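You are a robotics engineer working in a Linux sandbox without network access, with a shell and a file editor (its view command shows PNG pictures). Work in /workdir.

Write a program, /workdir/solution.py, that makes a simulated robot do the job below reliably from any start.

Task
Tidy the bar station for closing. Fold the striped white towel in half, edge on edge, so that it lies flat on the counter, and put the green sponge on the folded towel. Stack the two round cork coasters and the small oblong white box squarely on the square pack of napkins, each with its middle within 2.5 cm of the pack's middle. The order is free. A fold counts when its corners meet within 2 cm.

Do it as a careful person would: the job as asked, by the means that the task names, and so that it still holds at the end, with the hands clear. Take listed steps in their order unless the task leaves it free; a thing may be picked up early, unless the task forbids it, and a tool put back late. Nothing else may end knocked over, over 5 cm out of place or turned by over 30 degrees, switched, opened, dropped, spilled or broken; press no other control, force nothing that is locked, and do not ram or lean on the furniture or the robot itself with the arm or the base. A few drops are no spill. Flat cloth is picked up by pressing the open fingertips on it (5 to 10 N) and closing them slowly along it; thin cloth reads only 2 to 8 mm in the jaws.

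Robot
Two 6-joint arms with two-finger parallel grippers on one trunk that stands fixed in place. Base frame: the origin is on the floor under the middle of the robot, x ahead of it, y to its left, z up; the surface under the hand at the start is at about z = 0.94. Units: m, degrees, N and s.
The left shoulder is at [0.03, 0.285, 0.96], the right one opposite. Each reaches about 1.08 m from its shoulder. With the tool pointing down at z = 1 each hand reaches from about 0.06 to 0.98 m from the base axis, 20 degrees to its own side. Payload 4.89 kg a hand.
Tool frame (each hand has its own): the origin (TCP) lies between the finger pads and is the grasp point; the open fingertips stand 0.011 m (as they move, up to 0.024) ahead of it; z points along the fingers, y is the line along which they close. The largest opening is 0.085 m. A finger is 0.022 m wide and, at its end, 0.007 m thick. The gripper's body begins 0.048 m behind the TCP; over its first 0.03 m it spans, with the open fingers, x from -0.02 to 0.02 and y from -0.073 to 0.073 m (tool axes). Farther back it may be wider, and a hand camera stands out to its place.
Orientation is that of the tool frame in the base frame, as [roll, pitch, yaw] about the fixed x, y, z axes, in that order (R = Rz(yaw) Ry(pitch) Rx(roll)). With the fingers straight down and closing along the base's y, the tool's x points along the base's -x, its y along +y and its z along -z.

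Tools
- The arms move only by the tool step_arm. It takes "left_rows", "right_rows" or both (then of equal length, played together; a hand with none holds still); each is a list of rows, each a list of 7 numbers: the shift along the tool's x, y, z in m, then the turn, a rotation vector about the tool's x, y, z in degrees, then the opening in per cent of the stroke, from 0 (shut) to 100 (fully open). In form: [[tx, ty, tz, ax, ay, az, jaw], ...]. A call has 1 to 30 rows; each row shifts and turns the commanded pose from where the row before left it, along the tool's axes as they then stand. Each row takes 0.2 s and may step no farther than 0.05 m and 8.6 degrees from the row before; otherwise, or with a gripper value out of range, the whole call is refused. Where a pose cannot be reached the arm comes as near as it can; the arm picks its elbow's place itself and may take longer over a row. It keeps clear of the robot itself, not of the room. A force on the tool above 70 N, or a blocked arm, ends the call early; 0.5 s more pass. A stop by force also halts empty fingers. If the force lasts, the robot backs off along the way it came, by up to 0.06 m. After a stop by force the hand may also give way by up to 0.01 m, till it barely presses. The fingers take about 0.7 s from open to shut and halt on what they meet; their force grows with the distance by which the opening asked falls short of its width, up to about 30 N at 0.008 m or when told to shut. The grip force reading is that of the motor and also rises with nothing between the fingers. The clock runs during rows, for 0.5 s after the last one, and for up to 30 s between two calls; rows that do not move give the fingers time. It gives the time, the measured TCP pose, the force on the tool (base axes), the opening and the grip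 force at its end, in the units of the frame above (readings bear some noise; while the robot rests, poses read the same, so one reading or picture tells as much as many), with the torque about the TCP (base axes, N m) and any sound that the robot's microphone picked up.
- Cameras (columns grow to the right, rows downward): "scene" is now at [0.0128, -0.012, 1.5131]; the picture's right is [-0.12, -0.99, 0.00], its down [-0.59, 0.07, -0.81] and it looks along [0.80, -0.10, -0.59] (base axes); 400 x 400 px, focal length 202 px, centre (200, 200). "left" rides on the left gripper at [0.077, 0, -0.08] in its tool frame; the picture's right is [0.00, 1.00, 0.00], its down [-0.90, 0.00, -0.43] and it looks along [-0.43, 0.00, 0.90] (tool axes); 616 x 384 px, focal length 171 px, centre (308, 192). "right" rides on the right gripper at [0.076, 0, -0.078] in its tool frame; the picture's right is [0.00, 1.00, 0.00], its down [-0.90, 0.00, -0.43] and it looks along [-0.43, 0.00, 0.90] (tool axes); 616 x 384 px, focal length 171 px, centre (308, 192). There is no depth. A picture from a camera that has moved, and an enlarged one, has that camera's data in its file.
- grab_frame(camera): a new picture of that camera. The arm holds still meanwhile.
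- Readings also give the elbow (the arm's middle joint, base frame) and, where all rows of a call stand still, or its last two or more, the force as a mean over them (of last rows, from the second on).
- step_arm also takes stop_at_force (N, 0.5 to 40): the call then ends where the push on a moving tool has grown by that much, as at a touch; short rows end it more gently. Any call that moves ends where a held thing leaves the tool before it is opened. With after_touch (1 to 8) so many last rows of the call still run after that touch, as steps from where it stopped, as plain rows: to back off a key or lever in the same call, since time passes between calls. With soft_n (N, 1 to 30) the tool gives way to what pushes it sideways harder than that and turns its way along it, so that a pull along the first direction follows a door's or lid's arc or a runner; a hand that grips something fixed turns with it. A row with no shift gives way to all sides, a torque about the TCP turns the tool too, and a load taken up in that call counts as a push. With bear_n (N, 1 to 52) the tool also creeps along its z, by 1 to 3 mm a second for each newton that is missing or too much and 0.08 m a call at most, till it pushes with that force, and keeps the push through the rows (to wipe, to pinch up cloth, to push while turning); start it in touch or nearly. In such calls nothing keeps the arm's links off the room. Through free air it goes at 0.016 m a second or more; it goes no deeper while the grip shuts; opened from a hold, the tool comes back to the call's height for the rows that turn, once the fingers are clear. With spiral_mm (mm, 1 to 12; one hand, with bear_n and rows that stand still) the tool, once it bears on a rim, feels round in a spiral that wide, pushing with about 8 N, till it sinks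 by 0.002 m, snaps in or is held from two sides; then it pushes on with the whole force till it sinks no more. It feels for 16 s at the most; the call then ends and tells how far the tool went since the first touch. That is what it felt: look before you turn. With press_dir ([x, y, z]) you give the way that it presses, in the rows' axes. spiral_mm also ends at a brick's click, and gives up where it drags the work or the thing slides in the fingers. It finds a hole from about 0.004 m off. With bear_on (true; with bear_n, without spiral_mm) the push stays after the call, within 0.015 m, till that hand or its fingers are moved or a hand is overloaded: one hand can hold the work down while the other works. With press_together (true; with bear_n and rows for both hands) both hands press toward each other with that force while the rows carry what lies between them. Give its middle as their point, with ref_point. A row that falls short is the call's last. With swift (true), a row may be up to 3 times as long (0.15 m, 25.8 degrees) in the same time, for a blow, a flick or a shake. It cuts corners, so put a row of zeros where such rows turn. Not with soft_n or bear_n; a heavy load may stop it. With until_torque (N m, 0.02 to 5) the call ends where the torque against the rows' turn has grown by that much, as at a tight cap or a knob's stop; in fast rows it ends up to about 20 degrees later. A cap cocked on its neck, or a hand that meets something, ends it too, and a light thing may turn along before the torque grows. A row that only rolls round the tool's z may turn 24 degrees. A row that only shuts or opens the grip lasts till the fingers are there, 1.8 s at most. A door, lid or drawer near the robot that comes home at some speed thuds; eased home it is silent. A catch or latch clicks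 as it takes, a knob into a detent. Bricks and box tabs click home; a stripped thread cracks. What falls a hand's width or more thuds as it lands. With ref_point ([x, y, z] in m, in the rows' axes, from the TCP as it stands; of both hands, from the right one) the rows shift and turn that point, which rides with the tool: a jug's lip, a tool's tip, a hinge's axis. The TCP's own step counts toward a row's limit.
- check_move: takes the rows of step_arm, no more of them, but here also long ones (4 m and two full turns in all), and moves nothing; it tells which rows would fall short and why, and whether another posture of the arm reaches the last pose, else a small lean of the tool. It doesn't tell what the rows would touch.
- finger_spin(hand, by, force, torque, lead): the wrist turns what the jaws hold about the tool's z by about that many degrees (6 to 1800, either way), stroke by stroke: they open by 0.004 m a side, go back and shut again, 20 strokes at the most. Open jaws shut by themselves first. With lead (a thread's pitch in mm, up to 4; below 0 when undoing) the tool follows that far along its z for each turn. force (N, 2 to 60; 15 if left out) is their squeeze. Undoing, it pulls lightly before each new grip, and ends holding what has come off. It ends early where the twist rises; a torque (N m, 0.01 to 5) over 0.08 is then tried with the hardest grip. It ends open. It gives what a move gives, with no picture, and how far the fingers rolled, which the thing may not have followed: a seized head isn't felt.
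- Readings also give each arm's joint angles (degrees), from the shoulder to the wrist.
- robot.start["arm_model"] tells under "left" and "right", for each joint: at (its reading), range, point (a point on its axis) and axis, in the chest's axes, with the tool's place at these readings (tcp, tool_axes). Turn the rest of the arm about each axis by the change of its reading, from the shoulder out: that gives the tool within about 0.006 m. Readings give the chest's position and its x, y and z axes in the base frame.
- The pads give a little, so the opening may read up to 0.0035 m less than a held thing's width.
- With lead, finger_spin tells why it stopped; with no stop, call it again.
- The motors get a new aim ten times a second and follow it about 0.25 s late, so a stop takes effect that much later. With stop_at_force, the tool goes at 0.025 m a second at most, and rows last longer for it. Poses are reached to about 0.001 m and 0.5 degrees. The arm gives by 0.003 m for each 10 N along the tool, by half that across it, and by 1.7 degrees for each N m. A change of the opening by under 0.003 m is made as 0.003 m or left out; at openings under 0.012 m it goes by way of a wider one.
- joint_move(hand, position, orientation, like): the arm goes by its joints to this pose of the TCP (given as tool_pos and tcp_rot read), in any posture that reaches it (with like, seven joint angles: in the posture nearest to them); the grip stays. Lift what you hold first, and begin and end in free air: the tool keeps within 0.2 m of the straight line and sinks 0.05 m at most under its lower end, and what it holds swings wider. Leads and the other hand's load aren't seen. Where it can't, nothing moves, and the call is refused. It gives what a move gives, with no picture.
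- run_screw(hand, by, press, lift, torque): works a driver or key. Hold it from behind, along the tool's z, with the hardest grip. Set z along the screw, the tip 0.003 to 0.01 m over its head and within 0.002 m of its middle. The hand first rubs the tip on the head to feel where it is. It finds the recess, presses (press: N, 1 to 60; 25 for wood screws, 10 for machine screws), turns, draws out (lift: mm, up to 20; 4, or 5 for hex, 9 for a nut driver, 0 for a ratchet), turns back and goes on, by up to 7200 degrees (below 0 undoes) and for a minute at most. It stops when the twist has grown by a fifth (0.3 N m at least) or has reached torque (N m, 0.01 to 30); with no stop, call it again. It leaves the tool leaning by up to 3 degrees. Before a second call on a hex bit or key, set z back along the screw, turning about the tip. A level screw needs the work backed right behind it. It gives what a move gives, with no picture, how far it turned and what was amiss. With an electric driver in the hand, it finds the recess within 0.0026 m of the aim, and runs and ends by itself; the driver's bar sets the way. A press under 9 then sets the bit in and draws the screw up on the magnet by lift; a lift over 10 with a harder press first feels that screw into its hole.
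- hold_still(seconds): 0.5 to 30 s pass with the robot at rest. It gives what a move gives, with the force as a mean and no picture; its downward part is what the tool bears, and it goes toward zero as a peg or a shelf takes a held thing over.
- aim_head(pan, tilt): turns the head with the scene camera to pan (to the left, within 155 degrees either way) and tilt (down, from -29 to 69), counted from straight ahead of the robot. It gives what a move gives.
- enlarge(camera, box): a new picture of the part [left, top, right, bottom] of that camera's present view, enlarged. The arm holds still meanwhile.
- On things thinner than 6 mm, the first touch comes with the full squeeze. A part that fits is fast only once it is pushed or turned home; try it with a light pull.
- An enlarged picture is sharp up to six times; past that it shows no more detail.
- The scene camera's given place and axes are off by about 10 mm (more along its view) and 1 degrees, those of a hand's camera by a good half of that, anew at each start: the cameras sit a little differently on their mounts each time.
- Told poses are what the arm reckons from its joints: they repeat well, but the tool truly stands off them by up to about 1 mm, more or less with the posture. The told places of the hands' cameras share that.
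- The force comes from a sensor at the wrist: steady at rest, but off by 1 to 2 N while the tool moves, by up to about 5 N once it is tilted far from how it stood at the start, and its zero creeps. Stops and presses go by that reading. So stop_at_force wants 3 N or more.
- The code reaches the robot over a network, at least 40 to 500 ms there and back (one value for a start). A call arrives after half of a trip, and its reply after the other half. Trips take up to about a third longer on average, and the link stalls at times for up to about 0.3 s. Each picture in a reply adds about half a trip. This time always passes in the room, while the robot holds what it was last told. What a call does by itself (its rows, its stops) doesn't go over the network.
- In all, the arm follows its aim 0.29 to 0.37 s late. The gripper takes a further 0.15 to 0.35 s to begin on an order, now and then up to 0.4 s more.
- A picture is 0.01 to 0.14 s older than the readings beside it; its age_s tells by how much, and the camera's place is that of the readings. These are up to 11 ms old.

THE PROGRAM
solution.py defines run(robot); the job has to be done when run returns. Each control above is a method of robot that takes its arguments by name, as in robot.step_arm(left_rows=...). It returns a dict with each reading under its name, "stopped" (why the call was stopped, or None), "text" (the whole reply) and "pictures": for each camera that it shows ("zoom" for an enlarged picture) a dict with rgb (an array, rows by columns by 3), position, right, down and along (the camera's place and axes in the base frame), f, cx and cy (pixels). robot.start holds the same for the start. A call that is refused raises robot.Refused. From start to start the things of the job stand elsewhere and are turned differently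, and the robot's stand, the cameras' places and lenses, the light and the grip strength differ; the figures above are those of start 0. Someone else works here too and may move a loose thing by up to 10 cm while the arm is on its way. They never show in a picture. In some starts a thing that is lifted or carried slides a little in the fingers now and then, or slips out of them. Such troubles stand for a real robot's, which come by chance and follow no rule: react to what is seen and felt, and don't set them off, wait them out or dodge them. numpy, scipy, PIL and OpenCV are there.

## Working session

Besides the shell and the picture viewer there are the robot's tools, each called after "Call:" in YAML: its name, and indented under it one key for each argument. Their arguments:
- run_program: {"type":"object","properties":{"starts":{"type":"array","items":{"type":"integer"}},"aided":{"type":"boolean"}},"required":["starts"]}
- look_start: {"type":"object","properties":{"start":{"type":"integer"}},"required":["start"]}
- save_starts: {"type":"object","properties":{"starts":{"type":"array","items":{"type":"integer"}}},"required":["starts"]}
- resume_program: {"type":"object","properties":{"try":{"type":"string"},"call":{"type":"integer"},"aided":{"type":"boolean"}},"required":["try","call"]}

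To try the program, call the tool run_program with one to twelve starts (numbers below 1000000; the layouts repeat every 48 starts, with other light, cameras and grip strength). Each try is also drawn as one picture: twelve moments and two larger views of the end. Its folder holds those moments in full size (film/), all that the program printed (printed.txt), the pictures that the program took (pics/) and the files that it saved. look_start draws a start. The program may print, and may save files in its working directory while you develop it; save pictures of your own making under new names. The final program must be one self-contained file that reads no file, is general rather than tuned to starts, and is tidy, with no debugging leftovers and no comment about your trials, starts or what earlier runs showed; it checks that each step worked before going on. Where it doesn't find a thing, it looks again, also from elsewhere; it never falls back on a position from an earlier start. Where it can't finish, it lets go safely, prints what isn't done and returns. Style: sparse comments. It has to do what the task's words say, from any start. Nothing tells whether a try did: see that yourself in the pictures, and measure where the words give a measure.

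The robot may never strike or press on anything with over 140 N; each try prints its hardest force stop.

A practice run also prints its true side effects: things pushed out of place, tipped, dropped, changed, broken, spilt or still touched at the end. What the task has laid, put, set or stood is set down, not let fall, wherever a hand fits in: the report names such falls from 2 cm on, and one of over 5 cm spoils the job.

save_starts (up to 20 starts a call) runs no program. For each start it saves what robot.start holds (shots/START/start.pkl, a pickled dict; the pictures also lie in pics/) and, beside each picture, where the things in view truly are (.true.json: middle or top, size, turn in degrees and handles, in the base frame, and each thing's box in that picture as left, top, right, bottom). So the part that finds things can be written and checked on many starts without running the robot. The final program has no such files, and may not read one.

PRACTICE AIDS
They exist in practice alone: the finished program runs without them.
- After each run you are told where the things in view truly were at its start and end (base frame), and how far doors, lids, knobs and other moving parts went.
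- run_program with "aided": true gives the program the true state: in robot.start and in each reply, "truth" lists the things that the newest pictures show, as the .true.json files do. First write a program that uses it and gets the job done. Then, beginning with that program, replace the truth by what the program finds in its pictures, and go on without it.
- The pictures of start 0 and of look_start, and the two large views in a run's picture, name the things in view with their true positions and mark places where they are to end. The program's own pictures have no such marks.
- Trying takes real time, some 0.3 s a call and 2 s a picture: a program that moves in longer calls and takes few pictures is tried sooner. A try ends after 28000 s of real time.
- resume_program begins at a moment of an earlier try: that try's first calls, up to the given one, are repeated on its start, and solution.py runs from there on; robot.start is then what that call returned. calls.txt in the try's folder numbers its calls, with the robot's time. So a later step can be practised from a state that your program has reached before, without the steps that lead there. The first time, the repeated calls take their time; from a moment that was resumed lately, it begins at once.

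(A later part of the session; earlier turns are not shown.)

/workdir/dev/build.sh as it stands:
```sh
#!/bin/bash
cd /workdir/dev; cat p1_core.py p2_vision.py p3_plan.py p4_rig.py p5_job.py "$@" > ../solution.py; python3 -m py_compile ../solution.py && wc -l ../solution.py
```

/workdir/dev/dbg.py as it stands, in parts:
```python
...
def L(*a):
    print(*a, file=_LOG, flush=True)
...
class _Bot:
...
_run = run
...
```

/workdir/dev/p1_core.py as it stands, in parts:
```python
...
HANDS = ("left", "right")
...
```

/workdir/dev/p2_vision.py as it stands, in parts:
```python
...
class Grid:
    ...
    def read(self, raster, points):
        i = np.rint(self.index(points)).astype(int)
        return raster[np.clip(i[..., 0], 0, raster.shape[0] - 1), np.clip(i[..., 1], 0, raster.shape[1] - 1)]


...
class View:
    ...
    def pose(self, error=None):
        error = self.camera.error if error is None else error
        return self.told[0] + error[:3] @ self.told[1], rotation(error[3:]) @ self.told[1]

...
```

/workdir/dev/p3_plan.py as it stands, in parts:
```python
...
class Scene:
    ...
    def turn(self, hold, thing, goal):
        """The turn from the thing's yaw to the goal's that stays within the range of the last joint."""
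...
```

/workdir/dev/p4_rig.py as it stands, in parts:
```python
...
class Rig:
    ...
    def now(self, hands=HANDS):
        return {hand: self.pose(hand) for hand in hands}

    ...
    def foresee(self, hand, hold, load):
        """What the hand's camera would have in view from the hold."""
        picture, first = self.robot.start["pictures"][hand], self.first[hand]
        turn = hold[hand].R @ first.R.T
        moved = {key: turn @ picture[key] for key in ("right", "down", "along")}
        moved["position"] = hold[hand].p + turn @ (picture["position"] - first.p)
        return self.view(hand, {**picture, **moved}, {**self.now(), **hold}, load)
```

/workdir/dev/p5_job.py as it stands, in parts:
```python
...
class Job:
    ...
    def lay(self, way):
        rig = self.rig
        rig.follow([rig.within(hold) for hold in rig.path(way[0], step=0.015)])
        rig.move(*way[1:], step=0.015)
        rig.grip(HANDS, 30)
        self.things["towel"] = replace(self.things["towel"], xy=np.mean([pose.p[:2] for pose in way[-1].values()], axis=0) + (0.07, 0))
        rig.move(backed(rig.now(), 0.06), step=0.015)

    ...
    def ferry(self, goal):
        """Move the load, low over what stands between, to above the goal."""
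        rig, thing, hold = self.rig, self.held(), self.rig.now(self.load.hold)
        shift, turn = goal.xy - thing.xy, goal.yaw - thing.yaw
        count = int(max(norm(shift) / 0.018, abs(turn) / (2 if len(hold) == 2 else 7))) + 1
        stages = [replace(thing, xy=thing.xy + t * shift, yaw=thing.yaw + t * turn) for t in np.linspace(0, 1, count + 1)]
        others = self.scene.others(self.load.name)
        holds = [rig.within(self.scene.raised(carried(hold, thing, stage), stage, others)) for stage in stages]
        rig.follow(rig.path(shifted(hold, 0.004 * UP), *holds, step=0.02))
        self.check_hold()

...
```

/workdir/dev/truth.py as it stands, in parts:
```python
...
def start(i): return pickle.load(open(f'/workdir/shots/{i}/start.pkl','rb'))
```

```bash
cd /workdir/dev; cat > ed.py <<'E'
def sub(f,a,b):
    s=open(f).read(); assert s.count(a)==1,(f,a,s.count(a)); open(f,'w').write(s.replace(a,b))
E
python3 - <<'E'
from ed import sub
sub('p5_job.py',"shift, turn = goal.xy - thing.xy, goal.yaw - thing.yaw","shift, turn = goal.xy - thing.xy, self.scene.turn(hold, thing, goal)")
sub('p5_job.py',"xy=np.mean([pose.p[:2] for pose in way[-1].values()], axis=0) + (0.07, 0))","xy=np.mean([way[k][hand].p[:2] for k in (0, -1) for hand in HANDS], axis=0))")
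E
./build.sh dbg.py
cat > rep.py <<'E'
"""summary of a batch from its logs"""
import sys,glob,re,ast,numpy as np
for d in sorted(glob.glob(f'/workdir/runs/{sys.argv[1]}_start*'),key=lambda d:int(d.split('start')[-1])):
    try: log=open(d+'/log.txt').read().split('\n')
    except OSError: log=[]
    T=[l.strip() for l in log if 'TROUBLE' in l]; T=[t for k,t in enumerate(T) if k==0 or t.split(' ',3)[3]!=T[k-1].split(' ',3)[3]]
    print(d.split('/')[-1],{k:sum(l.startswith(k) for l in log) for k in ('drag','pinch','push','take','find ','review')},T, 'maxerr',max([float(m) for l in log for m in re.findall(r'-> True .* err ([\d.]+)',l)]+[0]))
E
```

```text
1478 ../solution.py
```

Call:
run_program:
  starts: [10,16,24,25,30,23,0,33,41,43,14,15]
  aided: true

```text
start 10: the program crashed; ended at 309 s after 158 calls; force stops 0; side effects: pick box is still touched; picture: runs/026_start10/film.png
truly, at the start (base frame, m): bar towel middle [0.956, -0.131, 0.941], its own corners [[0.81, 0.026, 0.941], [0.808, -0.275, 0.941], [1.092, -0.283, 0.941], [1.094, 0.018, 0.943]], 100% lying open; mixing counter top [0.74, 0.7, 0.94], turned -90.0 degrees; coaster middle [0.843, 0.165, 0.943], turned -18.0 degrees; napkin pack middle [0.688, -0.043, 0.96], turned 73.0 degrees; coaster middle [1.015, 0.386, 0.943], turned -85.0 degrees; cocktail pick box middle [0.422, 0.024, 0.955], turned -90.0 degrees; sponge middle [0.672, -0.265, 0.956]; rinser plate middle [0.805, 0.388, 0.963], slid to -0.0 (shut 0.0, open 0.006)
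truly, at the end (base frame, m): bar towel middle [0.823, -0.045, 0.942], its own corners [[0.889, 0.117, 0.941], [0.9, -0.184, 0.941], [0.885, -0.199, 0.942], [0.89, 0.102, 0.944]], 52% lying open; mixing counter top [0.74, 0.7, 0.94], turned -90.0 degrees; coaster middle [0.687, -0.043, 0.983], turned -37.0 degrees; napkin pack middle [0.688, -0.043, 0.96], turned 73.0 degrees; coaster middle [0.687, -0.043, 0.989], turned -109.0 degrees; cocktail pick box middle [0.422, 0.024, 0.955], turned -90.0 degrees; sponge middle [0.826, -0.042, 0.958]
truly, parts that move: rinser plate slides from 0 (shut) to 6 (open) mm: -0 at the start, -0 to -0 on the way, -0 at the end
Trouble: a move fell short: the pose was not reached
Trouble: a move fell short: the pose was not reached
Trouble: the first coaster is not in the fingers
Traceback (most recent call last):
  File "solution.py", line 1477, in run
    try: _run(_Bot(robot))
         ~~~~^^^^^^^^^^^^^
  File "solution.py", line 1408, in run
    job.persist(step, 4)
    ~~~~~~~~~~~^^^^^^^^^
  File "solution.py", line 1396, in persist
    return step()
  File "solution.py", line 1450, in g
    try: r = f(self, *a, **k)
             ~^^^^^^^^^^^^^^^
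  File "solution.py", line 1347, in pile
    self.bring(name, self.stack_goals(name), self.stack)
    ~~~~~~~~~~^^^^^^^^^^^^^^^^^^^^^^^^^^^^^^^^^^^^^^^^^^
  File "solution.py", line 1450, in g
    try: r = f(self, *a, **k)
             ~^^^^^^^^^^^^^^^
  File "solution.py", line 1186, in bring
    self.carry(name, hold, carry[2], bool(direct) and base == self.stack)
    ~~~~~~~~~~^^^^^^^^^^^^^^^^^^^^^^^^^^^^^^^^^^^^^^^^^^^^^^^^^^^^^^^^^^^
  File "solution.py", line 1305, in carry
    if onto_stack and self.stack_has_moved(goal):
                      ~~~~~~~~~~~~~~~~~~~~^^^^^^
  File "solution.py", line 1450, in g
    try: r = f(self, *a, **k)
             ~^^^^^^^^^^^^^^^
  File "solution.py", line 1277, in stack_has_moved
    if self.false_alarm or not (halt := self.vantage(goal, top)):
                                        ~~~~~~~~~~~~^^^^^^^^^^^
  File "solution.py", line 1269, in vantage
    views = [self.rig.foresee(hand, there, borne(hold, thing, there)) for hand in HANDS]
             ~~~~~~~~~~~~~~~~^^^^^^^^^^^^^^^^^^^^^^^^^^^^^^^^^^^^^^^^
  File "solution.py", line 942, in foresee
    turn = hold[hand].R @ first.R.T
           ~~~~^^^^^^
KeyError: 'right'

start 16: the program crashed; ended at 184 s after 94 calls; force stops 0; side effects: pick box is still touched; picture: runs/026_start16/film.png
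truly, at the start (base frame, m): bar towel middle [0.544, 0.132, 0.941], its own corners [[0.69, -0.026, 0.941], [0.692, 0.275, 0.941], [0.408, 0.283, 0.941], [0.406, -0.018, 0.943]], 100% lying open; coaster middle [0.507, -0.155, 0.943], turned -10.0 degrees; napkin pack middle [0.871, -0.219, 0.96], turned 28.0 degrees; coaster middle [0.469, -0.314, 0.943], turned 76.0 degrees; cocktail pick box middle [0.987, 0.124, 0.955], turned 90.0 degrees; sponge middle [0.999, -0.012, 0.956]; rinser plate middle [0.695, -0.388, 0.963], slid to -0.0 (shut 0.0, open 0.006); ice block middle [0.64, -0.608, 1.01], turned 85.0 degrees
truly, at the end (base frame, m): bar towel middle [0.51, 0.132, 0.942], its own corners [[0.574, -0.026, 0.942], [0.58, 0.276, 0.943], [0.579, 0.284, 0.941], [0.581, -0.018, 0.941]], 54% lying open; coaster middle [0.871, -0.219, 0.983], turned -31.0 degrees; napkin pack middle [0.871, -0.219, 0.96], turned 28.0 degrees; coaster middle [0.87, -0.219, 0.989], turned 63.0 degrees; cocktail pick box middle [0.987, 0.126, 0.955], turned 90.0 degrees; sponge middle [0.516, 0.133, 0.958]; ice block middle [0.64, -0.608, 1.01], turned 85.0 degrees; rinser plate middle [0.695, -0.388, 0.963], slid to -0.0 (shut 0.0, open 0.006); cutting board middle [0.579, -0.684, 0.96], turned 92.0 degrees
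truly, parts that move: rinser plate slides from 0 (shut) to 6 (open) mm: -0 at the start, -0 to -0 on the way, -0 at the end
Traceback (most recent call last):
  File "solution.py", line 1477, in run
    try: _run(_Bot(robot))
         ~~~~^^^^^^^^^^^^^
  File "solution.py", line 1408, in run
    job.persist(step, 4)
    ~~~~~~~~~~~^^^^^^^^^
  File "solution.py", line 1396, in persist
    return step()
  File "solution.py", line 1450, in g
    try: r = f(self, *a, **k)
             ~^^^^^^^^^^^^^^^
  File "solution.py", line 1347, in pile
    self.bring(name, self.stack_goals(name), self.stack)
    ~~~~~~~~~~^^^^^^^^^^^^^^^^^^^^^^^^^^^^^^^^^^^^^^^^^^
  File "solution.py", line 1450, in g
    try: r = f(self, *a, **k)
             ~^^^^^^^^^^^^^^^
  File "solution.py", line 1186, in bring
    self.carry(name, hold, carry[2], bool(direct) and base == self.stack)
    ~~~~~~~~~~^^^^^^^^^^^^^^^^^^^^^^^^^^^^^^^^^^^^^^^^^^^^^^^^^^^^^^^^^^^
  File "solution.py", line 1305, in carry
    if onto_stack and self.stack_has_moved(goal):
                      ~~~~~~~~~~~~~~~~~~~~^^^^^^
  File "solution.py", line 1450, in g
    try: r = f(self, *a, **k)
             ~^^^^^^^^^^^^^^^
  File "solution.py", line 1277, in stack_has_moved
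    if self.false_alarm or not (halt := self.vantage(goal, top)):
                                        ~~~~~~~~~~~~^^^^^^^^^^^
  File "solution.py", line 1269, in vantage
    views = [self.rig.foresee(hand, there, borne(hold, thing, there)) for hand in HANDS]
             ~~~~~~~~~~~~~~~~^^^^^^^^^^^^^^^^^^^^^^^^^^^^^^^^^^^^^^^^
  File "solution.py", line 942, in foresee
    turn = hold[hand].R @ first.R.T
           ~~~~^^^^^^
KeyError: 'right'

start 24: the program crashed; ended at 283 s after 134 calls; force stops 0; side effects: pick box is still touched; picture: runs/026_start24/film.png
truly, at the start (base frame, m): bar towel middle [0.956, -0.131, 0.941], its own corners [[0.81, 0.027, 0.941], [0.808, -0.275, 0.941], [1.092, -0.283, 0.941], [1.094, 0.018, 0.943]], 100% lying open; mixing counter top [0.74, 0.7, 0.94], turned -90.0 degrees; coaster middle [1.018, 0.148, 0.943], turned -144.0 degrees; napkin pack middle [0.73, 0.235, 0.96], turned -23.0 degrees; coaster middle [1.014, 0.371, 0.943], turned 100.0 degrees; cocktail pick box middle [0.435, 0.051, 0.955], turned -90.0 degrees; sponge middle [0.689, -0.13, 0.956]; rinser plate middle [0.805, 0.388, 0.963], slid to -0.0 (shut 0.0, open 0.006); small shaker tin middle [0.725, 0.625, 1.183], turned -90.0 degrees; shaker tin middle [0.725, 0.625, 1.05], turned -90.0 degrees
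truly, at the end (base frame, m): bar towel middle [0.828, -0.073, 0.943], its own corners [[0.924, 0.059, 0.941], [0.876, -0.225, 0.941], [0.892, -0.214, 0.941], [0.893, 0.084, 0.941]], 50% lying open; coaster middle [0.729, 0.233, 0.983], turned -103.0 degrees; napkin pack middle [0.73, 0.235, 0.96], turned -23.0 degrees; coaster middle [0.73, 0.234, 0.989], turned 139.0 degrees; cocktail pick box middle [0.435, 0.05, 0.955], turned -90.0 degrees; sponge middle [0.839, -0.069, 0.958]
truly, parts that move: rinser plate slides from 0 (shut) to 6 (open) mm: -0 at the start, -0 to -0 on the way, -0 at the end
Traceback (most recent call last):
  File "solution.py", line 1477, in run
    try: _run(_Bot(robot))
         ~~~~^^^^^^^^^^^^^
  File "solution.py", line 1408, in run
    job.persist(step, 4)
    ~~~~~~~~~~~^^^^^^^^^
  File "solution.py", line 1396, in persist
    return step()
  File "solution.py", line 1450, in g
    try: r = f(self, *a, **k)
             ~^^^^^^^^^^^^^^^
  File "solution.py", line 1347, in pile
    self.bring(name, self.stack_goals(name), self.stack)
    ~~~~~~~~~~^^^^^^^^^^^^^^^^^^^^^^^^^^^^^^^^^^^^^^^^^^
  File "solution.py", line 1450, in g
    try: r = f(self, *a, **k)
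             ~^^^^^^^^^^^^^^^
  File "solution.py", line 1186, in bring
    self.carry(name, hold, carry[2], bool(direct) and base == self.stack)
    ~~~~~~~~~~^^^^^^^^^^^^^^^^^^^^^^^^^^^^^^^^^^^^^^^^^^^^^^^^^^^^^^^^^^^
  File "solution.py", line 1305, in carry
    if onto_stack and self.stack_has_moved(goal):
                      ~~~~~~~~~~~~~~~~~~~~^^^^^^
  File "solution.py", line 1450, in g
    try: r = f(self, *a, **k)
             ~^^^^^^^^^^^^^^^
  File "solution.py", line 1277, in stack_has_moved
    if self.false_alarm or not (halt := self.vantage(goal, top)):
                                        ~~~~~~~~~~~~^^^^^^^^^^^
  File "solution.py", line 1269, in vantage
    views = [self.rig.foresee(hand, there, borne(hold, thing, there)) for hand in HANDS]
             ~~~~~~~~~~~~~~~~^^^^^^^^^^^^^^^^^^^^^^^^^^^^^^^^^^^^^^^^
  File "solution.py", line 942, in foresee
    turn = hold[hand].R @ first.R.T
           ~~~~^^^^^^
KeyError: 'right'

start 25: the program crashed; ended at 255 s after 129 calls; force stops 0; side effects: pick box is still touched; picture: runs/026_start25/film.png
truly, at the start (base frame, m): bar towel middle [0.956, -0.131, 0.941], its own corners [[0.81, 0.026, 0.941], [0.808, -0.275, 0.941], [1.092, -0.283, 0.941], [1.094, 0.018, 0.943]], 100% lying open; mixing counter top [0.74, 0.7, 0.94], turned -90.0 degrees; coaster middle [1.063, 0.113, 0.943], turned 19.0 degrees; napkin pack middle [0.822, 0.092, 0.96], turned 64.0 degrees; coaster middle [0.969, 0.262, 0.943], turned 136.0 degrees; cocktail pick box middle [0.421, 0.054, 0.955], turned -90.0 degrees; sponge middle [0.693, 0.049, 0.956]; rinser plate middle [0.805, 0.388, 0.963], slid to -0.0 (shut 0.0, open 0.006)
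truly, at the end (base frame, m): bar towel middle [0.804, -0.126, 0.942], its own corners [[0.867, 0.035, 0.941], [0.872, -0.267, 0.941], [0.873, -0.279, 0.942], [0.874, 0.023, 0.943]], 53% lying open; mixing counter top [0.74, 0.7, 0.94], turned -90.0 degrees; coaster middle [0.82, 0.088, 0.989], turned 18.0 degrees; napkin pack middle [0.822, 0.092, 0.96], turned 65.0 degrees; coaster middle [0.821, 0.088, 0.983], turned 134.0 degrees; cocktail pick box middle [0.421, 0.054, 0.955], turned -90.0 degrees; sponge middle [0.809, -0.132, 0.958]
truly, parts that move: rinser plate slides from 0 (shut) to 6 (open) mm: -0 at the start, -0 to -0 on the way, -0 at the end
Traceback (most recent call last):
  File "solution.py", line 1477, in run
    try: _run(_Bot(robot))
         ~~~~^^^^^^^^^^^^^
  File "solution.py", line 1408, in run
    job.persist(step, 4)
    ~~~~~~~~~~~^^^^^^^^^
  File "solution.py", line 1396, in persist
    return step()
  File "solution.py", line 1450, in g
    try: r = f(self, *a, **k)
             ~^^^^^^^^^^^^^^^
  File "solution.py", line 1347, in pile
    self.bring(name, self.stack_goals(name), self.stack)
    ~~~~~~~~~~^^^^^^^^^^^^^^^^^^^^^^^^^^^^^^^^^^^^^^^^^^
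  File "solution.py", line 1450, in g
    try: r = f(self, *a, **k)
             ~^^^^^^^^^^^^^^^
  File "solution.py", line 1186, in bring
    self.carry(name, hold, carry[2], bool(direct) and base == self.stack)
    ~~~~~~~~~~^^^^^^^^^^^^^^^^^^^^^^^^^^^^^^^^^^^^^^^^^^^^^^^^^^^^^^^^^^^
  File "solution.py", line 1305, in carry
    if onto_stack and self.stack_has_moved(goal):
                      ~~~~~~~~~~~~~~~~~~~~^^^^^^
  File "solution.py", line 1450, in g
    try: r = f(self, *a, **k)
             ~^^^^^^^^^^^^^^^
  File "solution.py", line 1277, in stack_has_moved
    if self.false_alarm or not (halt := self.vantage(goal, top)):
                                        ~~~~~~~~~~~~^^^^^^^^^^^
  File "solution.py", line 1269, in vantage
    views = [self.rig.foresee(hand, there, borne(hold, thing, there)) for hand in HANDS]
             ~~~~~~~~~~~~~~~~^^^^^^^^^^^^^^^^^^^^^^^^^^^^^^^^^^^^^^^^
  File "solution.py", line 942, in foresee
    turn = hold[hand].R @ first.R.T
           ~~~~^^^^^^
KeyError: 'right'

start 30: the program crashed; ended at 206 s after 105 calls; force stops 0; side effects: pick box is still touched; picture: runs/026_start30/film.png
truly, at the start (base frame, m): bar towel middle [0.544, 0.131, 0.941], its own corners [[0.69, -0.027, 0.941], [0.692, 0.275, 0.941], [0.408, 0.283, 0.941], [0.406, -0.018, 0.943]], 100% lying open; mixing counter top [0.76, -0.7, 0.94], turned 90.0 degrees; coaster middle [0.484, -0.128, 0.943], turned -25.0 degrees; napkin pack middle [0.856, -0.264, 0.96], turned -29.0 degrees; coaster middle [0.463, -0.382, 0.943], turned 161.0 degrees; cocktail pick box middle [0.805, 0.046, 0.955], turned 90.0 degrees; sponge middle [0.963, 0.044, 0.956]; rinser plate middle [0.695, -0.388, 0.963], slid to -0.0 (shut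 0.0, open 0.006)
truly, at the end (base frame, m): bar towel middle [0.509, 0.134, 0.942], its own corners [[0.574, -0.026, 0.942], [0.577, 0.276, 0.943], [0.576, 0.288, 0.941], [0.585, -0.013, 0.941]], 55% lying open; coaster middle [0.856, -0.267, 0.983], turned -36.0 degrees; napkin pack middle [0.856, -0.264, 0.96], turned -29.0 degrees; coaster middle [0.856, -0.266, 0.989], turned 169.0 degrees; cocktail pick box middle [0.805, 0.046, 0.955], turned 90.0 degrees; sponge middle [0.513, 0.131, 0.958]; rinser plate middle [0.695, -0.388, 0.963], slid to -0.0 (shut 0.0, open 0.006)
truly, parts that move: rinser plate slides from 0 (shut) to 6 (open) mm: -0 at the start, -0 to -0 on the way, -0 at the end
Trouble: the fingers met something on their way down
Traceback (most recent call last):
  File "solution.py", line 1477, in run
    try: _run(_Bot(robot))
         ~~~~^^^^^^^^^^^^^
  File "solution.py", line 1408, in run
    job.persist(step, 4)
    ~~~~~~~~~~~^^^^^^^^^
  File "solution.py", line 1396, in persist
    return step()
  File "solution.py", line 1450, in g
    try: r = f(self, *a, **k)
             ~^^^^^^^^^^^^^^^
  File "solution.py", line 1347, in pile
    self.bring(name, self.stack_goals(name), self.stack)
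    ~~~~~~~~~~^^^^^^^^^^^^^^^^^^^^^^^^^^^^^^^^^^^^^^^^^^
  File "solution.py", line 1450, in g
    try: r = f(self, *a, **k)
             ~^^^^^^^^^^^^^^^
  File "solution.py", line 1186, in bring
    self.carry(name, hold, carry[2], bool(direct) and base == self.stack)
    ~~~~~~~~~~^^^^^^^^^^^^^^^^^^^^^^^^^^^^^^^^^^^^^^^^^^^^^^^^^^^^^^^^^^^
  File "solution.py", line 1305, in carry
    if onto_stack and self.stack_has_moved(goal):
                      ~~~~~~~~~~~~~~~~~~~~^^^^^^
  File "solution.py", line 1450, in g
    try: r = f(self, *a, **k)
             ~^^^^^^^^^^^^^^^
  File "solution.py", line 1277, in stack_has_moved
    if self.false_alarm or not (halt := self.vantage(goal, top)):
                                        ~~~~~~~~~~~~^^^^^^^^^^^
  File "solution.py", line 1269, in vantage
    views = [self.rig.foresee(hand, there, borne(hold, thing, there)) for hand in HANDS]
             ~~~~~~~~~~~~~~~~^^^^^^^^^^^^^^^^^^^^^^^^^^^^^^^^^^^^^^^^
  File "solution.py", line 942, in foresee
    turn = hold[hand].R @ first.R.T
           ~~~~^^^^^^
KeyError: 'left'

start 23: the program crashed; ended at 232 s after 116 calls; force stops 0; side effects: pick box is still touched; picture: runs/026_start23/film.png
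truly, at the start (base frame, m): bar towel middle [0.716, -0.017, 0.941], its own corners [[0.931, -0.026, 0.941], [0.719, 0.189, 0.941], [0.513, -0.006, 0.941], [0.724, -0.221, 0.943]], 100% lying open; coaster middle [0.833, -0.252, 0.943], turned 111.0 degrees; napkin pack middle [0.919, -0.116, 0.96], turned -30.0 degrees; coaster middle [1.033, -0.383, 0.943], turned -3.0 degrees; cocktail pick box middle [0.985, 0.199, 0.955], turned 135.0 degrees
truly, at the end (base frame, m): bar towel middle [0.69, -0.041, 0.942], its own corners [[0.849, -0.11, 0.941], [0.642, 0.11, 0.943], [0.626, 0.115, 0.941], [0.846, -0.092, 0.941]], 54% lying open; coaster middle [0.92, -0.115, 0.983], turned 111.0 degrees; napkin pack middle [0.919, -0.116, 0.96], turned -30.0 degrees; coaster middle [0.921, -0.116, 0.989], turned 3.0 degrees; cocktail pick box middle [0.985, 0.199, 0.955], turned 135.0 degrees; sponge middle [0.694, -0.039, 0.958]
truly, parts that move: rinser plate slides from 0 (shut) to 6 (open) mm: -0 at the start, -0 to -0 on the way, -0 at the end
Traceback (most recent call last):
  File "solution.py", line 1477, in run
    try: _run(_Bot(robot))
         ~~~~^^^^^^^^^^^^^
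  File "solution.py", line 1408, in run
    job.persist(step, 4)
    ~~~~~~~~~~~^^^^^^^^^
  File "solution.py", line 1396, in persist
    return step()
  File "solution.py", line 1450, in g
    try: r = f(self, *a, **k)
             ~^^^^^^^^^^^^^^^
  File "solution.py", line 1347, in pile
    self.bring(name, self.stack_goals(name), self.stack)
    ~~~~~~~~~~^^^^^^^^^^^^^^^^^^^^^^^^^^^^^^^^^^^^^^^^^^
  File "solution.py", line 1450, in g
    try: r = f(self, *a, **k)
             ~^^^^^^^^^^^^^^^
  File "solution.py", line 1186, in bring
    self.carry(name, hold, carry[2], bool(direct) and base == self.stack)
    ~~~~~~~~~~^^^^^^^^^^^^^^^^^^^^^^^^^^^^^^^^^^^^^^^^^^^^^^^^^^^^^^^^^^^
  File "solution.py", line 1305, in carry
    if onto_stack and self.stack_has_moved(goal):
                      ~~~~~~~~~~~~~~~~~~~~^^^^^^
  File "solution.py", line 1450, in g
    try: r = f(self, *a, **k)
             ~^^^^^^^^^^^^^^^
  File "solution.py", line 1277, in stack_has_moved
    if self.false_alarm or not (halt := self.vantage(goal, top)):
                                        ~~~~~~~~~~~~^^^^^^^^^^^
  File "solution.py", line 1269, in vantage
    views = [self.rig.foresee(hand, there, borne(hold, thing, there)) for hand in HANDS]
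             ~~~~~~~~~~~~~~~~^^^^^^^^^^^^^^^^^^^^^^^^^^^^^^^^^^^^^^^^
  File "solution.py", line 942, in foresee
    turn = hold[hand].R @ first.R.T
           ~~~~^^^^^^
KeyError: 'right'

start 0: the program crashed; ended at 348 s after 162 calls; force stops 0; side effects: pick box is still touched; picture: runs/026_start0/film.png
truly, at the start (base frame, m): bar towel middle [0.956, -0.131, 0.941], its own corners [[0.81, 0.026, 0.941], [0.808, -0.275, 0.941], [1.092, -0.283, 0.941], [1.094, 0.018, 0.943]], 100% lying open; mixing counter top [0.74, 0.7, 0.94], turned -90.0 degrees; coaster middle [1.065, 0.153, 0.943], turned 76.0 degrees; napkin pack middle [0.558, 0.174, 0.96], turned -180.0 degrees; coaster middle [1.055, 0.328, 0.943], turned -45.0 degrees; cocktail pick box middle [0.57, 0.008, 0.955], turned -90.0 degrees; sponge middle [0.449, -0.214, 0.956]
truly, at the end (base frame, m): bar towel middle [0.797, -0.069, 0.942], its own corners [[0.876, 0.083, 0.941], [0.863, -0.218, 0.941], [0.863, -0.219, 0.943], [0.864, 0.083, 0.945]], 53% lying open; coaster middle [0.558, 0.173, 0.983], turned 85.0 degrees; napkin pack middle [0.558, 0.173, 0.96], turned -180.0 degrees; coaster middle [0.558, 0.173, 0.989], turned -50.0 degrees; cocktail pick box middle [0.57, 0.008, 0.955], turned -90.0 degrees; sponge middle [0.8, -0.07, 0.958]; rinser plate middle [0.805, 0.388, 0.963], slid to -0.0 (shut 0.0, open 0.006)
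truly, parts that move: rinser plate slides from 0 (shut) to 6 (open) mm: -0 at the start, -0 to -0 on the way, -0 at the end
Traceback (most recent call last):
  File "solution.py", line 1477, in run
    try: _run(_Bot(robot))
         ~~~~^^^^^^^^^^^^^
  File "solution.py", line 1408, in run
    job.persist(step, 4)
    ~~~~~~~~~~~^^^^^^^^^
  File "solution.py", line 1396, in persist
    return step()
  File "solution.py", line 1450, in g
    try: r = f(self, *a, **k)
             ~^^^^^^^^^^^^^^^
  File "solution.py", line 1347, in pile
    self.bring(name, self.stack_goals(name), self.stack)
    ~~~~~~~~~~^^^^^^^^^^^^^^^^^^^^^^^^^^^^^^^^^^^^^^^^^^
  File "solution.py", line 1450, in g
    try: r = f(self, *a, **k)
             ~^^^^^^^^^^^^^^^
  File "solution.py", line 1186, in bring
    self.carry(name, hold, carry[2], bool(direct) and base == self.stack)
    ~~~~~~~~~~^^^^^^^^^^^^^^^^^^^^^^^^^^^^^^^^^^^^^^^^^^^^^^^^^^^^^^^^^^^
  File "solution.py", line 1305, in carry
    if onto_stack and self.stack_has_moved(goal):
                      ~~~~~~~~~~~~~~~~~~~~^^^^^^
  File "solution.py", line 1450, in g
    try: r = f(self, *a, **k)
             ~^^^^^^^^^^^^^^^
  File "solution.py", line 1277, in stack_has_moved
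    if self.false_alarm or not (halt := self.vantage(goal, top)):
                                        ~~~~~~~~~~~~^^^^^^^^^^^
  File "solution.py", line 1269, in vantage
    views = [self.rig.foresee(hand, there, borne(hold, thing, there)) for hand in HANDS]
             ~~~~~~~~~~~~~~~~^^^^^^^^^^^^^^^^^^^^^^^^^^^^^^^^^^^^^^^^
  File "solution.py", line 942, in foresee
    turn = hold[hand].R @ first.R.T
           ~~~~^^^^^^
KeyError: 'right'

start 33: the program crashed; ended at 188 s after 93 calls; force stops 0; side effects: pick box is still touched; picture: runs/026_start33/film.png
truly, at the start (base frame, m): bar towel middle [0.594, 0.181, 0.941], its own corners [[0.74, 0.023, 0.941], [0.742, 0.325, 0.941], [0.458, 0.333, 0.941], [0.456, 0.032, 0.943]], 100% lying open; coaster middle [0.724, -0.037, 0.943], turned 93.0 degrees; napkin pack middle [0.751, -0.168, 0.96], turned 177.0 degrees; coaster middle [0.562, -0.345, 0.943], turned -102.0 degrees; cocktail pick box middle [0.921, -0.104, 0.955], turned 90.0 degrees; sponge middle [1.081, 0.215, 0.956]; rinser plate middle [0.745, -0.338, 0.963], slid to -0.0 (shut 0.0, open 0.006); ice block middle [0.69, -0.558, 1.01], turned 85.0 degrees
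truly, at the end (base frame, m): bar towel middle [0.561, 0.183, 0.942], its own corners [[0.629, 0.026, 0.942], [0.63, 0.327, 0.943], [0.629, 0.336, 0.941], [0.632, 0.034, 0.941]], 55% lying open; coaster middle [0.754, -0.169, 0.983], turned 62.0 degrees; napkin pack middle [0.751, -0.168, 0.96], turned 178.0 degrees; coaster middle [0.754, -0.169, 0.989], turned -145.0 degrees; cocktail pick box middle [0.921, -0.105, 0.955], turned 90.0 degrees; sponge middle [0.564, 0.182, 0.958]; rinser plate middle [0.745, -0.338, 0.963], slid to -0.0 (shut 0.0, open 0.006)
truly, parts that move: rinser plate slides from 0 (shut) to 6 (open) mm: -0 at the start, -0 to -0 on the way, -0 at the end
Traceback (most recent call last):
  File "solution.py", line 1477, in run
    try: _run(_Bot(robot))
         ~~~~^^^^^^^^^^^^^
  File "solution.py", line 1408, in run
    job.persist(step, 4)
    ~~~~~~~~~~~^^^^^^^^^
  File "solution.py", line 1396, in persist
    return step()
  File "solution.py", line 1450, in g
    try: r = f(self, *a, **k)
             ~^^^^^^^^^^^^^^^
  File "solution.py", line 1347, in pile
    self.bring(name, self.stack_goals(name), self.stack)
    ~~~~~~~~~~^^^^^^^^^^^^^^^^^^^^^^^^^^^^^^^^^^^^^^^^^^
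  File "solution.py", line 1450, in g
    try: r = f(self, *a, **k)
             ~^^^^^^^^^^^^^^^
  File "solution.py", line 1186, in bring
    self.carry(name, hold, carry[2], bool(direct) and base == self.stack)
    ~~~~~~~~~~^^^^^^^^^^^^^^^^^^^^^^^^^^^^^^^^^^^^^^^^^^^^^^^^^^^^^^^^^^^
  File "solution.py", line 1305, in carry
    if onto_stack and self.stack_has_moved(goal):
                      ~~~~~~~~~~~~~~~~~~~~^^^^^^
  File "solution.py", line 1450, in g
    try: r = f(self, *a, **k)
             ~^^^^^^^^^^^^^^^
  File "solution.py", line 1277, in stack_has_moved
    if self.false_alarm or not (halt := self.vantage(goal, top)):
                                        ~~~~~~~~~~~~^^^^^^^^^^^
  File "solution.py", line 1269, in vantage
    views = [self.rig.foresee(hand, there, borne(hold, thing, there)) for hand in HANDS]
             ~~~~~~~~~~~~~~~~^^^^^^^^^^^^^^^^^^^^^^^^^^^^^^^^^^^^^^^^
  File "solution.py", line 942, in foresee
    turn = hold[hand].R @ first.R.T
           ~~~~^^^^^^
KeyError: 'left'

start 41: the program crashed; ended at 188 s after 93 calls; force stops 0; side effects: pick box is still touched; picture: runs/026_start41/film.png
truly, at the start (base frame, m): bar towel middle [0.544, 0.281, 0.941], its own corners [[0.69, 0.123, 0.941], [0.692, 0.425, 0.941], [0.408, 0.433, 0.941], [0.406, 0.132, 0.943]], 100% lying open; mixing counter top [0.76, -0.55, 0.94], turned 90.0 degrees; coaster middle [0.465, 0.001, 0.943], turned -106.0 degrees; napkin pack middle [0.687, -0.057, 0.96], turned -72.0 degrees; coaster middle [0.538, -0.253, 0.943], turned 134.0 degrees; cocktail pick box middle [0.963, -0.003, 0.955], turned 90.0 degrees; sponge middle [1.003, 0.322, 0.956]; rinser plate middle [0.695, -0.238, 0.963], slid to -0.0 (shut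 0.0, open 0.006)
truly, at the end (base frame, m): bar towel middle [0.506, 0.28, 0.942], its own corners [[0.574, 0.123, 0.943], [0.579, 0.425, 0.943], [0.575, 0.428, 0.941], [0.567, 0.126, 0.941]], 51% lying open; coaster middle [0.689, -0.057, 0.983], turned -138.0 degrees; napkin pack middle [0.688, -0.056, 0.96], turned -72.0 degrees; coaster middle [0.688, -0.057, 0.989], turned 113.0 degrees; cocktail pick box middle [0.963, -0.003, 0.955], turned 90.0 degrees; sponge middle [0.506, 0.279, 0.958]; rinser plate middle [0.695, -0.238, 0.963], slid to -0.0 (shut 0.0, open 0.006)
truly, parts that move: rinser plate slides from 0 (shut) to 6 (open) mm: -0 at the start, -0 to -0 on the way, -0 at the end
Trouble: the sponge is not in the fingers
Traceback (most recent call last):
  File "solution.py", line 1477, in run
    try: _run(_Bot(robot))
         ~~~~^^^^^^^^^^^^^
  File "solution.py", line 1408, in run
    job.persist(step, 4)
    ~~~~~~~~~~~^^^^^^^^^
  File "solution.py", line 1396, in persist
    return step()
  File "solution.py", line 1450, in g
    try: r = f(self, *a, **k)
             ~^^^^^^^^^^^^^^^
  File "solution.py", line 1347, in pile
    self.bring(name, self.stack_goals(name), self.stack)
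    ~~~~~~~~~~^^^^^^^^^^^^^^^^^^^^^^^^^^^^^^^^^^^^^^^^^^
  File "solution.py", line 1450, in g
    try: r = f(self, *a, **k)
             ~^^^^^^^^^^^^^^^
  File "solution.py", line 1186, in bring
    self.carry(name, hold, carry[2], bool(direct) and base == self.stack)
    ~~~~~~~~~~^^^^^^^^^^^^^^^^^^^^^^^^^^^^^^^^^^^^^^^^^^^^^^^^^^^^^^^^^^^
  File "solution.py", line 1305, in carry
    if onto_stack and self.stack_has_moved(goal):
                      ~~~~~~~~~~~~~~~~~~~~^^^^^^
  File "solution.py", line 1450, in g
    try: r = f(self, *a, **k)
             ~^^^^^^^^^^^^^^^
  File "solution.py", line 1277, in stack_has_moved
    if self.false_alarm or not (halt := self.vantage(goal, top)):
                                        ~~~~~~~~~~~~^^^^^^^^^^^
  File "solution.py", line 1269, in vantage
    views = [self.rig.foresee(hand, there, borne(hold, thing, there)) for hand in HANDS]
             ~~~~~~~~~~~~~~~~^^^^^^^^^^^^^^^^^^^^^^^^^^^^^^^^^^^^^^^^
  File "solution.py", line 942, in foresee
    turn = hold[hand].R @ first.R.T
           ~~~~^^^^^^
KeyError: 'left'

start 43: the program crashed; ended at 241 s after 123 calls; force stops 0; side effects: pick box is still touched; picture: runs/026_start43/film.png
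truly, at the start (base frame, m): bar towel middle [0.594, 0.281, 0.941], its own corners [[0.74, 0.123, 0.941], [0.742, 0.425, 0.941], [0.458, 0.433, 0.941], [0.456, 0.132, 0.943]], 100% lying open; mixing counter top [0.81, -0.55, 0.94], turned 90.0 degrees; coaster middle [0.625, -0.04, 0.943], turned -42.0 degrees; napkin pack middle [0.832, 0.01, 0.96], turned -159.0 degrees; coaster middle [0.564, -0.225, 0.943], turned 53.0 degrees; cocktail pick box middle [0.932, 0.309, 0.955], turned 90.0 degrees; sponge middle [1.041, 0.189, 0.956]; rinser plate middle [0.745, -0.238, 0.963], slid to -0.0 (shut 0.0, open 0.006)
truly, at the end (base frame, m): bar towel middle [0.556, 0.282, 0.942], its own corners [[0.623, 0.124, 0.943], [0.63, 0.426, 0.943], [0.627, 0.429, 0.941], [0.616, 0.128, 0.941]], 50% lying open; mixing counter top [0.81, -0.55, 0.94], turned 90.0 degrees; coaster middle [0.832, 0.008, 0.983], turned -51.0 degrees; napkin pack middle [0.832, 0.01, 0.96], turned -159.0 degrees; coaster middle [0.832, 0.008, 0.989], turned 63.0 degrees; cocktail pick box middle [0.932, 0.308, 0.955], turned 90.0 degrees; sponge middle [0.556, 0.281, 0.958]; cutting board middle [0.629, -0.534, 0.96], turned 92.0 degrees; ice block middle [0.69, -0.458, 1.01], turned 85.0 degrees
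truly, parts that move: rinser plate slides from 0 (shut) to 6 (open) mm: -0 at the start, -0 to -0 on the way, -0 at the end
Trouble: the sponge is not in the fingers
Trouble: the first coaster is not in the fingers
Traceback (most recent call last):
  File "solution.py", line 1477, in run
    try: _run(_Bot(robot))
         ~~~~^^^^^^^^^^^^^
  File "solution.py", line 1408, in run
    job.persist(step, 4)
    ~~~~~~~~~~~^^^^^^^^^
  File "solution.py", line 1396, in persist
    return step()
  File "solution.py", line 1450, in g
    try: r = f(self, *a, **k)
             ~^^^^^^^^^^^^^^^
  File "solution.py", line 1347, in pile
    self.bring(name, self.stack_goals(name), self.stack)
    ~~~~~~~~~~^^^^^^^^^^^^^^^^^^^^^^^^^^^^^^^^^^^^^^^^^^
  File "solution.py", line 1450, in g
    try: r = f(self, *a, **k)
             ~^^^^^^^^^^^^^^^
  File "solution.py", line 1186, in bring
    self.carry(name, hold, carry[2], bool(direct) and base == self.stack)
    ~~~~~~~~~~^^^^^^^^^^^^^^^^^^^^^^^^^^^^^^^^^^^^^^^^^^^^^^^^^^^^^^^^^^^
  File "solution.py", line 1305, in carry
    if onto_stack and self.stack_has_moved(goal):
                      ~~~~~~~~~~~~~~~~~~~~^^^^^^
  File "solution.py", line 1450, in g
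    try: r = f(self, *a, **k)
             ~^^^^^^^^^^^^^^^
  File "solution.py", line 1277, in stack_has_moved
    if self.false_alarm or not (halt := self.vantage(goal, top)):
                                        ~~~~~~~~~~~~^^^^^^^^^^^
  File "solution.py", line 1269, in vantage
    views = [self.rig.foresee(hand, there, borne(hold, thing, there)) for hand in HANDS]
             ~~~~~~~~~~~~~~~~^^^^^^^^^^^^^^^^^^^^^^^^^^^^^^^^^^^^^^^^
  File "solution.py", line 942, in foresee
    turn = hold[hand].R @ first.R.T
           ~~~~^^^^^^
KeyError: 'right'

start 14: the program crashed; ended at 243 s after 113 calls; force stops 0; side effects: pick box is still touched; picture: runs/026_start14/film.png
truly, at the start (base frame, m): bar towel middle [0.544, 0.231, 0.941], its own corners [[0.69, 0.073, 0.941], [0.692, 0.375, 0.941], [0.408, 0.383, 0.941], [0.406, 0.082, 0.943]], 100% lying open; coaster middle [0.545, -0.104, 0.943], turned 134.0 degrees; napkin pack middle [0.816, 0.126, 0.96], turned -31.0 degrees; coaster middle [0.504, -0.285, 0.943], turned 43.0 degrees; cocktail pick box middle [0.932, 0.247, 0.955], turned 90.0 degrees; sponge middle [0.931, 0.342, 0.956]; rinser plate middle [0.695, -0.288, 0.963], slid to -0.0 (shut 0.0, open 0.006)
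truly, at the end (base frame, m): bar towel middle [0.504, 0.232, 0.942], its own corners [[0.572, 0.074, 0.943], [0.578, 0.376, 0.943], [0.575, 0.38, 0.941], [0.566, 0.079, 0.941]], 51% lying open; coaster middle [0.816, 0.126, 0.983], turned 124.0 degrees; napkin pack middle [0.816, 0.126, 0.96], turned -31.0 degrees; coaster middle [0.816, 0.125, 0.989], turned 51.0 degrees; cocktail pick box middle [0.932, 0.245, 0.955], turned 90.0 degrees; sponge middle [0.509, 0.229, 0.958]; ice block middle [0.64, -0.508, 1.01], turned 85.0 degrees; cutting board middle [0.579, -0.584, 0.96], turned 92.0 degrees; rinser plate middle [0.695, -0.288, 0.963], slid to -0.0 (shut 0.0, open 0.006); small shaker tin middle [0.775, -0.525, 1.183], turned 90.0 degrees
truly, parts that move: rinser plate slides from 0 (shut) to 6 (open) mm: -0 at the start, -0 to -0 on the way, -0 at the end
Traceback (most recent call last):
  File "solution.py", line 1477, in run
    try: _run(_Bot(robot))
         ~~~~^^^^^^^^^^^^^
  File "solution.py", line 1408, in run
    job.persist(step, 4)
    ~~~~~~~~~~~^^^^^^^^^
  File "solution.py", line 1396, in persist
    return step()
  File "solution.py", line 1450, in g
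    try: r = f(self, *a, **k)
             ~^^^^^^^^^^^^^^^
  File "solution.py", line 1347, in pile
    self.bring(name, self.stack_goals(name), self.stack)
    ~~~~~~~~~~^^^^^^^^^^^^^^^^^^^^^^^^^^^^^^^^^^^^^^^^^^
  File "solution.py", line 1450, in g
    try: r = f(self, *a, **k)
             ~^^^^^^^^^^^^^^^
  File "solution.py", line 1186, in bring
    self.carry(name, hold, carry[2], bool(direct) and base == self.stack)
    ~~~~~~~~~~^^^^^^^^^^^^^^^^^^^^^^^^^^^^^^^^^^^^^^^^^^^^^^^^^^^^^^^^^^^
  File "solution.py", line 1305, in carry
    if onto_stack and self.stack_has_moved(goal):
                      ~~~~~~~~~~~~~~~~~~~~^^^^^^
  File "solution.py", line 1450, in g
    try: r = f(self, *a, **k)
             ~^^^^^^^^^^^^^^^
  File "solution.py", line 1277, in stack_has_moved
    if self.false_alarm or not (halt := self.vantage(goal, top)):
                                        ~~~~~~~~~~~~^^^^^^^^^^^
  File "solution.py", line 1269, in vantage
    views = [self.rig.foresee(hand, there, borne(hold, thing, there)) for hand in HANDS]
             ~~~~~~~~~~~~~~~~^^^^^^^^^^^^^^^^^^^^^^^^^^^^^^^^^^^^^^^^
  File "solution.py", line 942, in foresee
    turn = hold[hand].R @ first.R.T
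           ~~~~^^^^^^
KeyError: 'right'

start 15: the program crashed; ended at 175 s after 92 calls; force stops 0; side effects: pick box is still touched; picture: runs/026_start15/film.png
truly, at the start (base frame, m): bar towel middle [0.594, 0.281, 0.941], its own corners [[0.74, 0.123, 0.941], [0.742, 0.425, 0.941], [0.458, 0.433, 0.941], [0.456, 0.132, 0.943]], 100% lying open; mixing counter top [0.81, -0.55, 0.94], turned 90.0 degrees; coaster middle [0.509, -0.1, 0.943], turned -52.0 degrees; napkin pack middle [0.679, -0.081, 0.96], turned 54.0 degrees; coaster middle [0.506, -0.248, 0.943], turned -16.0 degrees; cocktail pick box middle [0.796, 0.325, 0.955], turned 90.0 degrees; sponge middle [1.004, 0.233, 0.956]; rinser plate middle [0.745, -0.238, 0.963], slid to -0.0 (shut 0.0, open 0.006); ice block middle [0.69, -0.458, 1.01], turned 85.0 degrees
truly, at the end (base frame, m): bar towel middle [0.554, 0.282, 0.942], its own corners [[0.622, 0.125, 0.943], [0.627, 0.427, 0.943], [0.623, 0.431, 0.941], [0.617, 0.13, 0.941]], 51% lying open; mixing counter top [0.81, -0.55, 0.94], turned 90.0 degrees; coaster middle [0.68, -0.083, 0.983], turned -85.0 degrees; napkin pack middle [0.679, -0.081, 0.96], turned 54.0 degrees; coaster middle [0.679, -0.084, 0.989], turned -50.0 degrees; cocktail pick box middle [0.796, 0.325, 0.955], turned 90.0 degrees; sponge middle [0.557, 0.279, 0.958]; ice block middle [0.69, -0.458, 1.01], turned 85.0 degrees; cutting board middle [0.629, -0.534, 0.96], turned 92.0 degrees
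truly, parts that move: rinser plate slides from 0 (shut) to 6 (open) mm: -0 at the start, -0 to -0 on the way, -0 at the end
Traceback (most recent call last):
  File "solution.py", line 1477, in run
    try: _run(_Bot(robot))
         ~~~~^^^^^^^^^^^^^
  File "solution.py", line 1408, in run
    job.persist(step, 4)
    ~~~~~~~~~~~^^^^^^^^^
  File "solution.py", line 1396, in persist
    return step()
  File "solution.py", line 1450, in g
    try: r = f(self, *a, **k)
             ~^^^^^^^^^^^^^^^
  File "solution.py", line 1347, in pile
    self.bring(name, self.stack_goals(name), self.stack)
    ~~~~~~~~~~^^^^^^^^^^^^^^^^^^^^^^^^^^^^^^^^^^^^^^^^^^
  File "solution.py", line 1450, in g
    try: r = f(self, *a, **k)
             ~^^^^^^^^^^^^^^^
  File "solution.py", line 1186, in bring
    self.carry(name, hold, carry[2], bool(direct) and base == self.stack)
    ~~~~~~~~~~^^^^^^^^^^^^^^^^^^^^^^^^^^^^^^^^^^^^^^^^^^^^^^^^^^^^^^^^^^^
  File "solution.py", line 1305, in carry
    if onto_stack and self.stack_has_moved(goal):
                      ~~~~~~~~~~~~~~~~~~~~^^^^^^
  File "solution.py", line 1450, in g
    try: r = f(self, *a, **k)
             ~^^^^^^^^^^^^^^^
  File "solution.py", line 1277, in stack_has_moved
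    if self.false_alarm or not (halt := self.vantage(goal, top)):
                                        ~~~~~~~~~~~~^^^^^^^^^^^
  File "solution.py", line 1269, in vantage
    views = [self.rig.foresee(hand, there, borne(hold, thing, there)) for hand in HANDS]
             ~~~~~~~~~~~~~~~~^^^^^^^^^^^^^^^^^^^^^^^^^^^^^^^^^^^^^^^^
  File "solution.py", line 942, in foresee
    turn = hold[hand].R @ first.R.T
           ~~~~^^^^^^
KeyError: 'right'
```

```bash
cd /workdir/dev; python3 - <<'E'
from ed import sub
sub('p4_rig.py','''        picture, first = self.robot.start["pictures"][hand], self.first[hand]
''','''        picture, first, hold = self.robot.start["pictures"][hand], self.first[hand], {**self.now(), **hold}
''')
sub('p4_rig.py',"{**picture, **moved}, {**self.now(), **hold}, load)","{**picture, **moved}, hold, load)")
sub('dbg.py','''    try: _run(_Bot(robot))
''','''    try: _run(_Bot(robot))
    except Exception as e:
        import traceback; L(traceback.format_exc()); print('CRASH', repr(e))
''')
E
python3 rep.py 026; for s in 10 30; do echo "== $s"; grep -n -B7 -m3 -E "TROUBLE in (bring|take|ferry|pinch|drag|lay|push)" ../runs/026_start$s/log.txt | grep -v refine | cut -c1-230; done
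```

```text
026_start0 {'drag': 1, 'pinch': 1, 'push': 4, 'take': 5, 'find ': 13, 'review': 0} [] maxerr 4.1
026_start10 {'drag': 1, 'pinch': 3, 'push': 3, 'take': 5, 'find ': 11, 'review': 0} ['TROUBLE in pinch a move fell short: the pose was not reached', 'TROUBLE in ferry the first coaster is not in the fingers'] maxerr 2.6
026_start14 {'drag': 0, 'pinch': 1, 'push': 0, 'take': 5, 'find ': 9, 'review': 0} [] maxerr 2.2
026_start15 {'drag': 0, 'pinch': 1, 'push': 0, 'take': 4, 'find ': 6, 'review': 0} [] maxerr 3.0
026_start16 {'drag': 0, 'pinch': 1, 'push': 0, 'take': 4, 'find ': 6, 'review': 0} [] maxerr 1.8
026_start23 {'drag': 0, 'pinch': 1, 'push': 3, 'take': 4, 'find ': 9, 'review': 0} [] maxerr 2.0
026_start24 {'drag': 1, 'pinch': 1, 'push': 3, 'take': 4, 'find ': 10, 'review': 0} [] maxerr 2.6
026_start25 {'drag': 1, 'pinch': 1, 'push': 3, 'take': 4, 'find ': 9, 'review': 0} [] maxerr 3.4
026_start30 {'drag': 0, 'pinch': 1, 'push': 0, 'take': 5, 'find ': 7, 'review': 0} ['TROUBLE in take the fingers met something on their way down'] maxerr 3.3
026_start33 {'drag': 0, 'pinch': 1, 'push': 0, 'take': 4, 'find ': 6, 'review': 0} [] maxerr 3.0
026_start41 {'drag': 0, 'pinch': 1, 'push': 0, 'take': 4, 'find ': 5, 'review': 0} ['TROUBLE in ferry the sponge is not in the fingers'] maxerr 2.5
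026_start43 {'drag': 0, 'pinch': 1, 'push': 0, 'take': 5, 'find ': 6, 'review': 0} ['TROUBLE in ferry the sponge is not in the fingers', 'TROUBLE in take the first coaster is not in the fingers'] maxerr 1.8
== 10
27-see_towel
28-  -> corners [[0.754,0.104],[0.75,-0.194],[1.034,-0.204],[1.038,0.1]] [0.313,0.293] [[0.752, 0.108, 0.941], [0.749, -0.194, 0.941], [1.033, -0.203, 0.941], [1.036, 0.099, 0.943]] 0.943
29-  #28 t=56 2s n=7 l[0.86,0.107,1.088] F[0.5,0.6,-1.1] w84.7 g0 r[0.86,-0.179,1.087] F[0.,0.,-0.1] w85.3 g0 
30-see_towel
31-  -> corners [[0.754,0.106],[0.75,-0.194],[1.034,-0.202],[1.038,0.096]] [0.311,0.293] [[0.752, 0.108, 0.941], [0.749, -0.194, 0.941], [1.033, -0.203, 0.941], [1.036, 0.099, 0.943]] 0.943
32-pinch
33-  #31 t=59 2s n=8 l[0.89,0.094,1.028] F[0.4,0.2,-0.5] w40.3 g0 r[0.892,-0.169,1.012] F[-0.3,0.2,0.6] w38.0 g0 
34:  TROUBLE in pinch a move fell short: the pose was not reached
--
37-  #32 t=60 1s n=11 l[0.888,0.097,1.04] F[0.4,0.6,-1.1] w40.3 g0 r[0.891,-0.168,1.024] F[0.,-0.2,0.4] w38.0 g0 
38-fold
39-  #33 t=62 1s n=5 l[0.86,0.106,1.089] F[0.8,0.3,-0.7] w84.7 g0 r[0.859,-0.178,1.087] F[-0.3,-0.1,0.5] w85.3 g0 
40-see_towel
41-  -> corners [[0.754,0.106],[0.75,-0.194],[1.034,-0.202],[1.038,0.096]] [0.313,0.293] [[0.752, 0.108, 0.941], [0.749, -0.194, 0.941], [1.033, -0.203, 0.941], [1.036, 0.099, 0.943]] 0.943
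42-pinch
43-  #36 t=65 2s n=8 l[0.892,0.092,1.02] F[1.,0.9,-1.4] w41.2 g0 r[0.893,-0.168,1.012] F[-0.1,0.6,0.4] w37.1 g0 
44:  TROUBLE in pinch a move fell short: the pose was not reached
--
116-holding
117-  -> True 9.6 [-41.  22.  22.]
118-stack_has_moved
119-ferry
120-  #76 t=155 9s n=20 l[0.55,0.088,1.016] F[-3.1,1.9,2.3] w0.0 g20 r[0.611,-0.018,1.017] F[1.1,-2.,-0.2] w0.0 g15 
121-holding
122-  -> False 2.3 [-41.  22.  22.]
123:  TROUBLE in ferry the first coaster is not in the fingers
== 30
74-  -> True [0.485,-0.126] yaw 0 foot 0.940 true [0.484, -0.128, 0.943] tilt 0 err 1.7
75-take second coaster
76-  #48 t=108 2s n=5 l[0.441,-0.056,1.] F[0.6,0.9,-0.7] w0.0 g16 r[0.44,-0.197,1.] F[1.7,-0.1,1.1] w0.0 g16 
77-  #49 t=111 4s n=12 stop_at_force=4 l[0.472,-0.055,0.967] F[0.7,1.6,-1.6] w0.0 g16 r[0.472,-0.197,0.967] F[1.6,-0.2,2.] w0.0 g17 STOP stopped in row 12 (right hand): the force on the tool changed by as much as was asked; the
78-  #50 t=112 2s n=2 stop_at_force=4 l[0.473,-0.056,0.961] F[1.1,0.8,-0.1] w0.0 g16 STOP stopped in row 2 (left hand): the force on the tool changed by as much as was asked; the c
79-  #51 t=113 2s n=2 stop_at_force=4 r[0.472,-0.197,0.967] F[1.4,0.,2.2] w0.0 g17 STOP stopped in row 2 (right hand): the force on the tool changed by as much as was asked; the 
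80:  TROUBLE in take the fingers met something on their way down
81:  TROUBLE in bring the fingers met something on their way down
```

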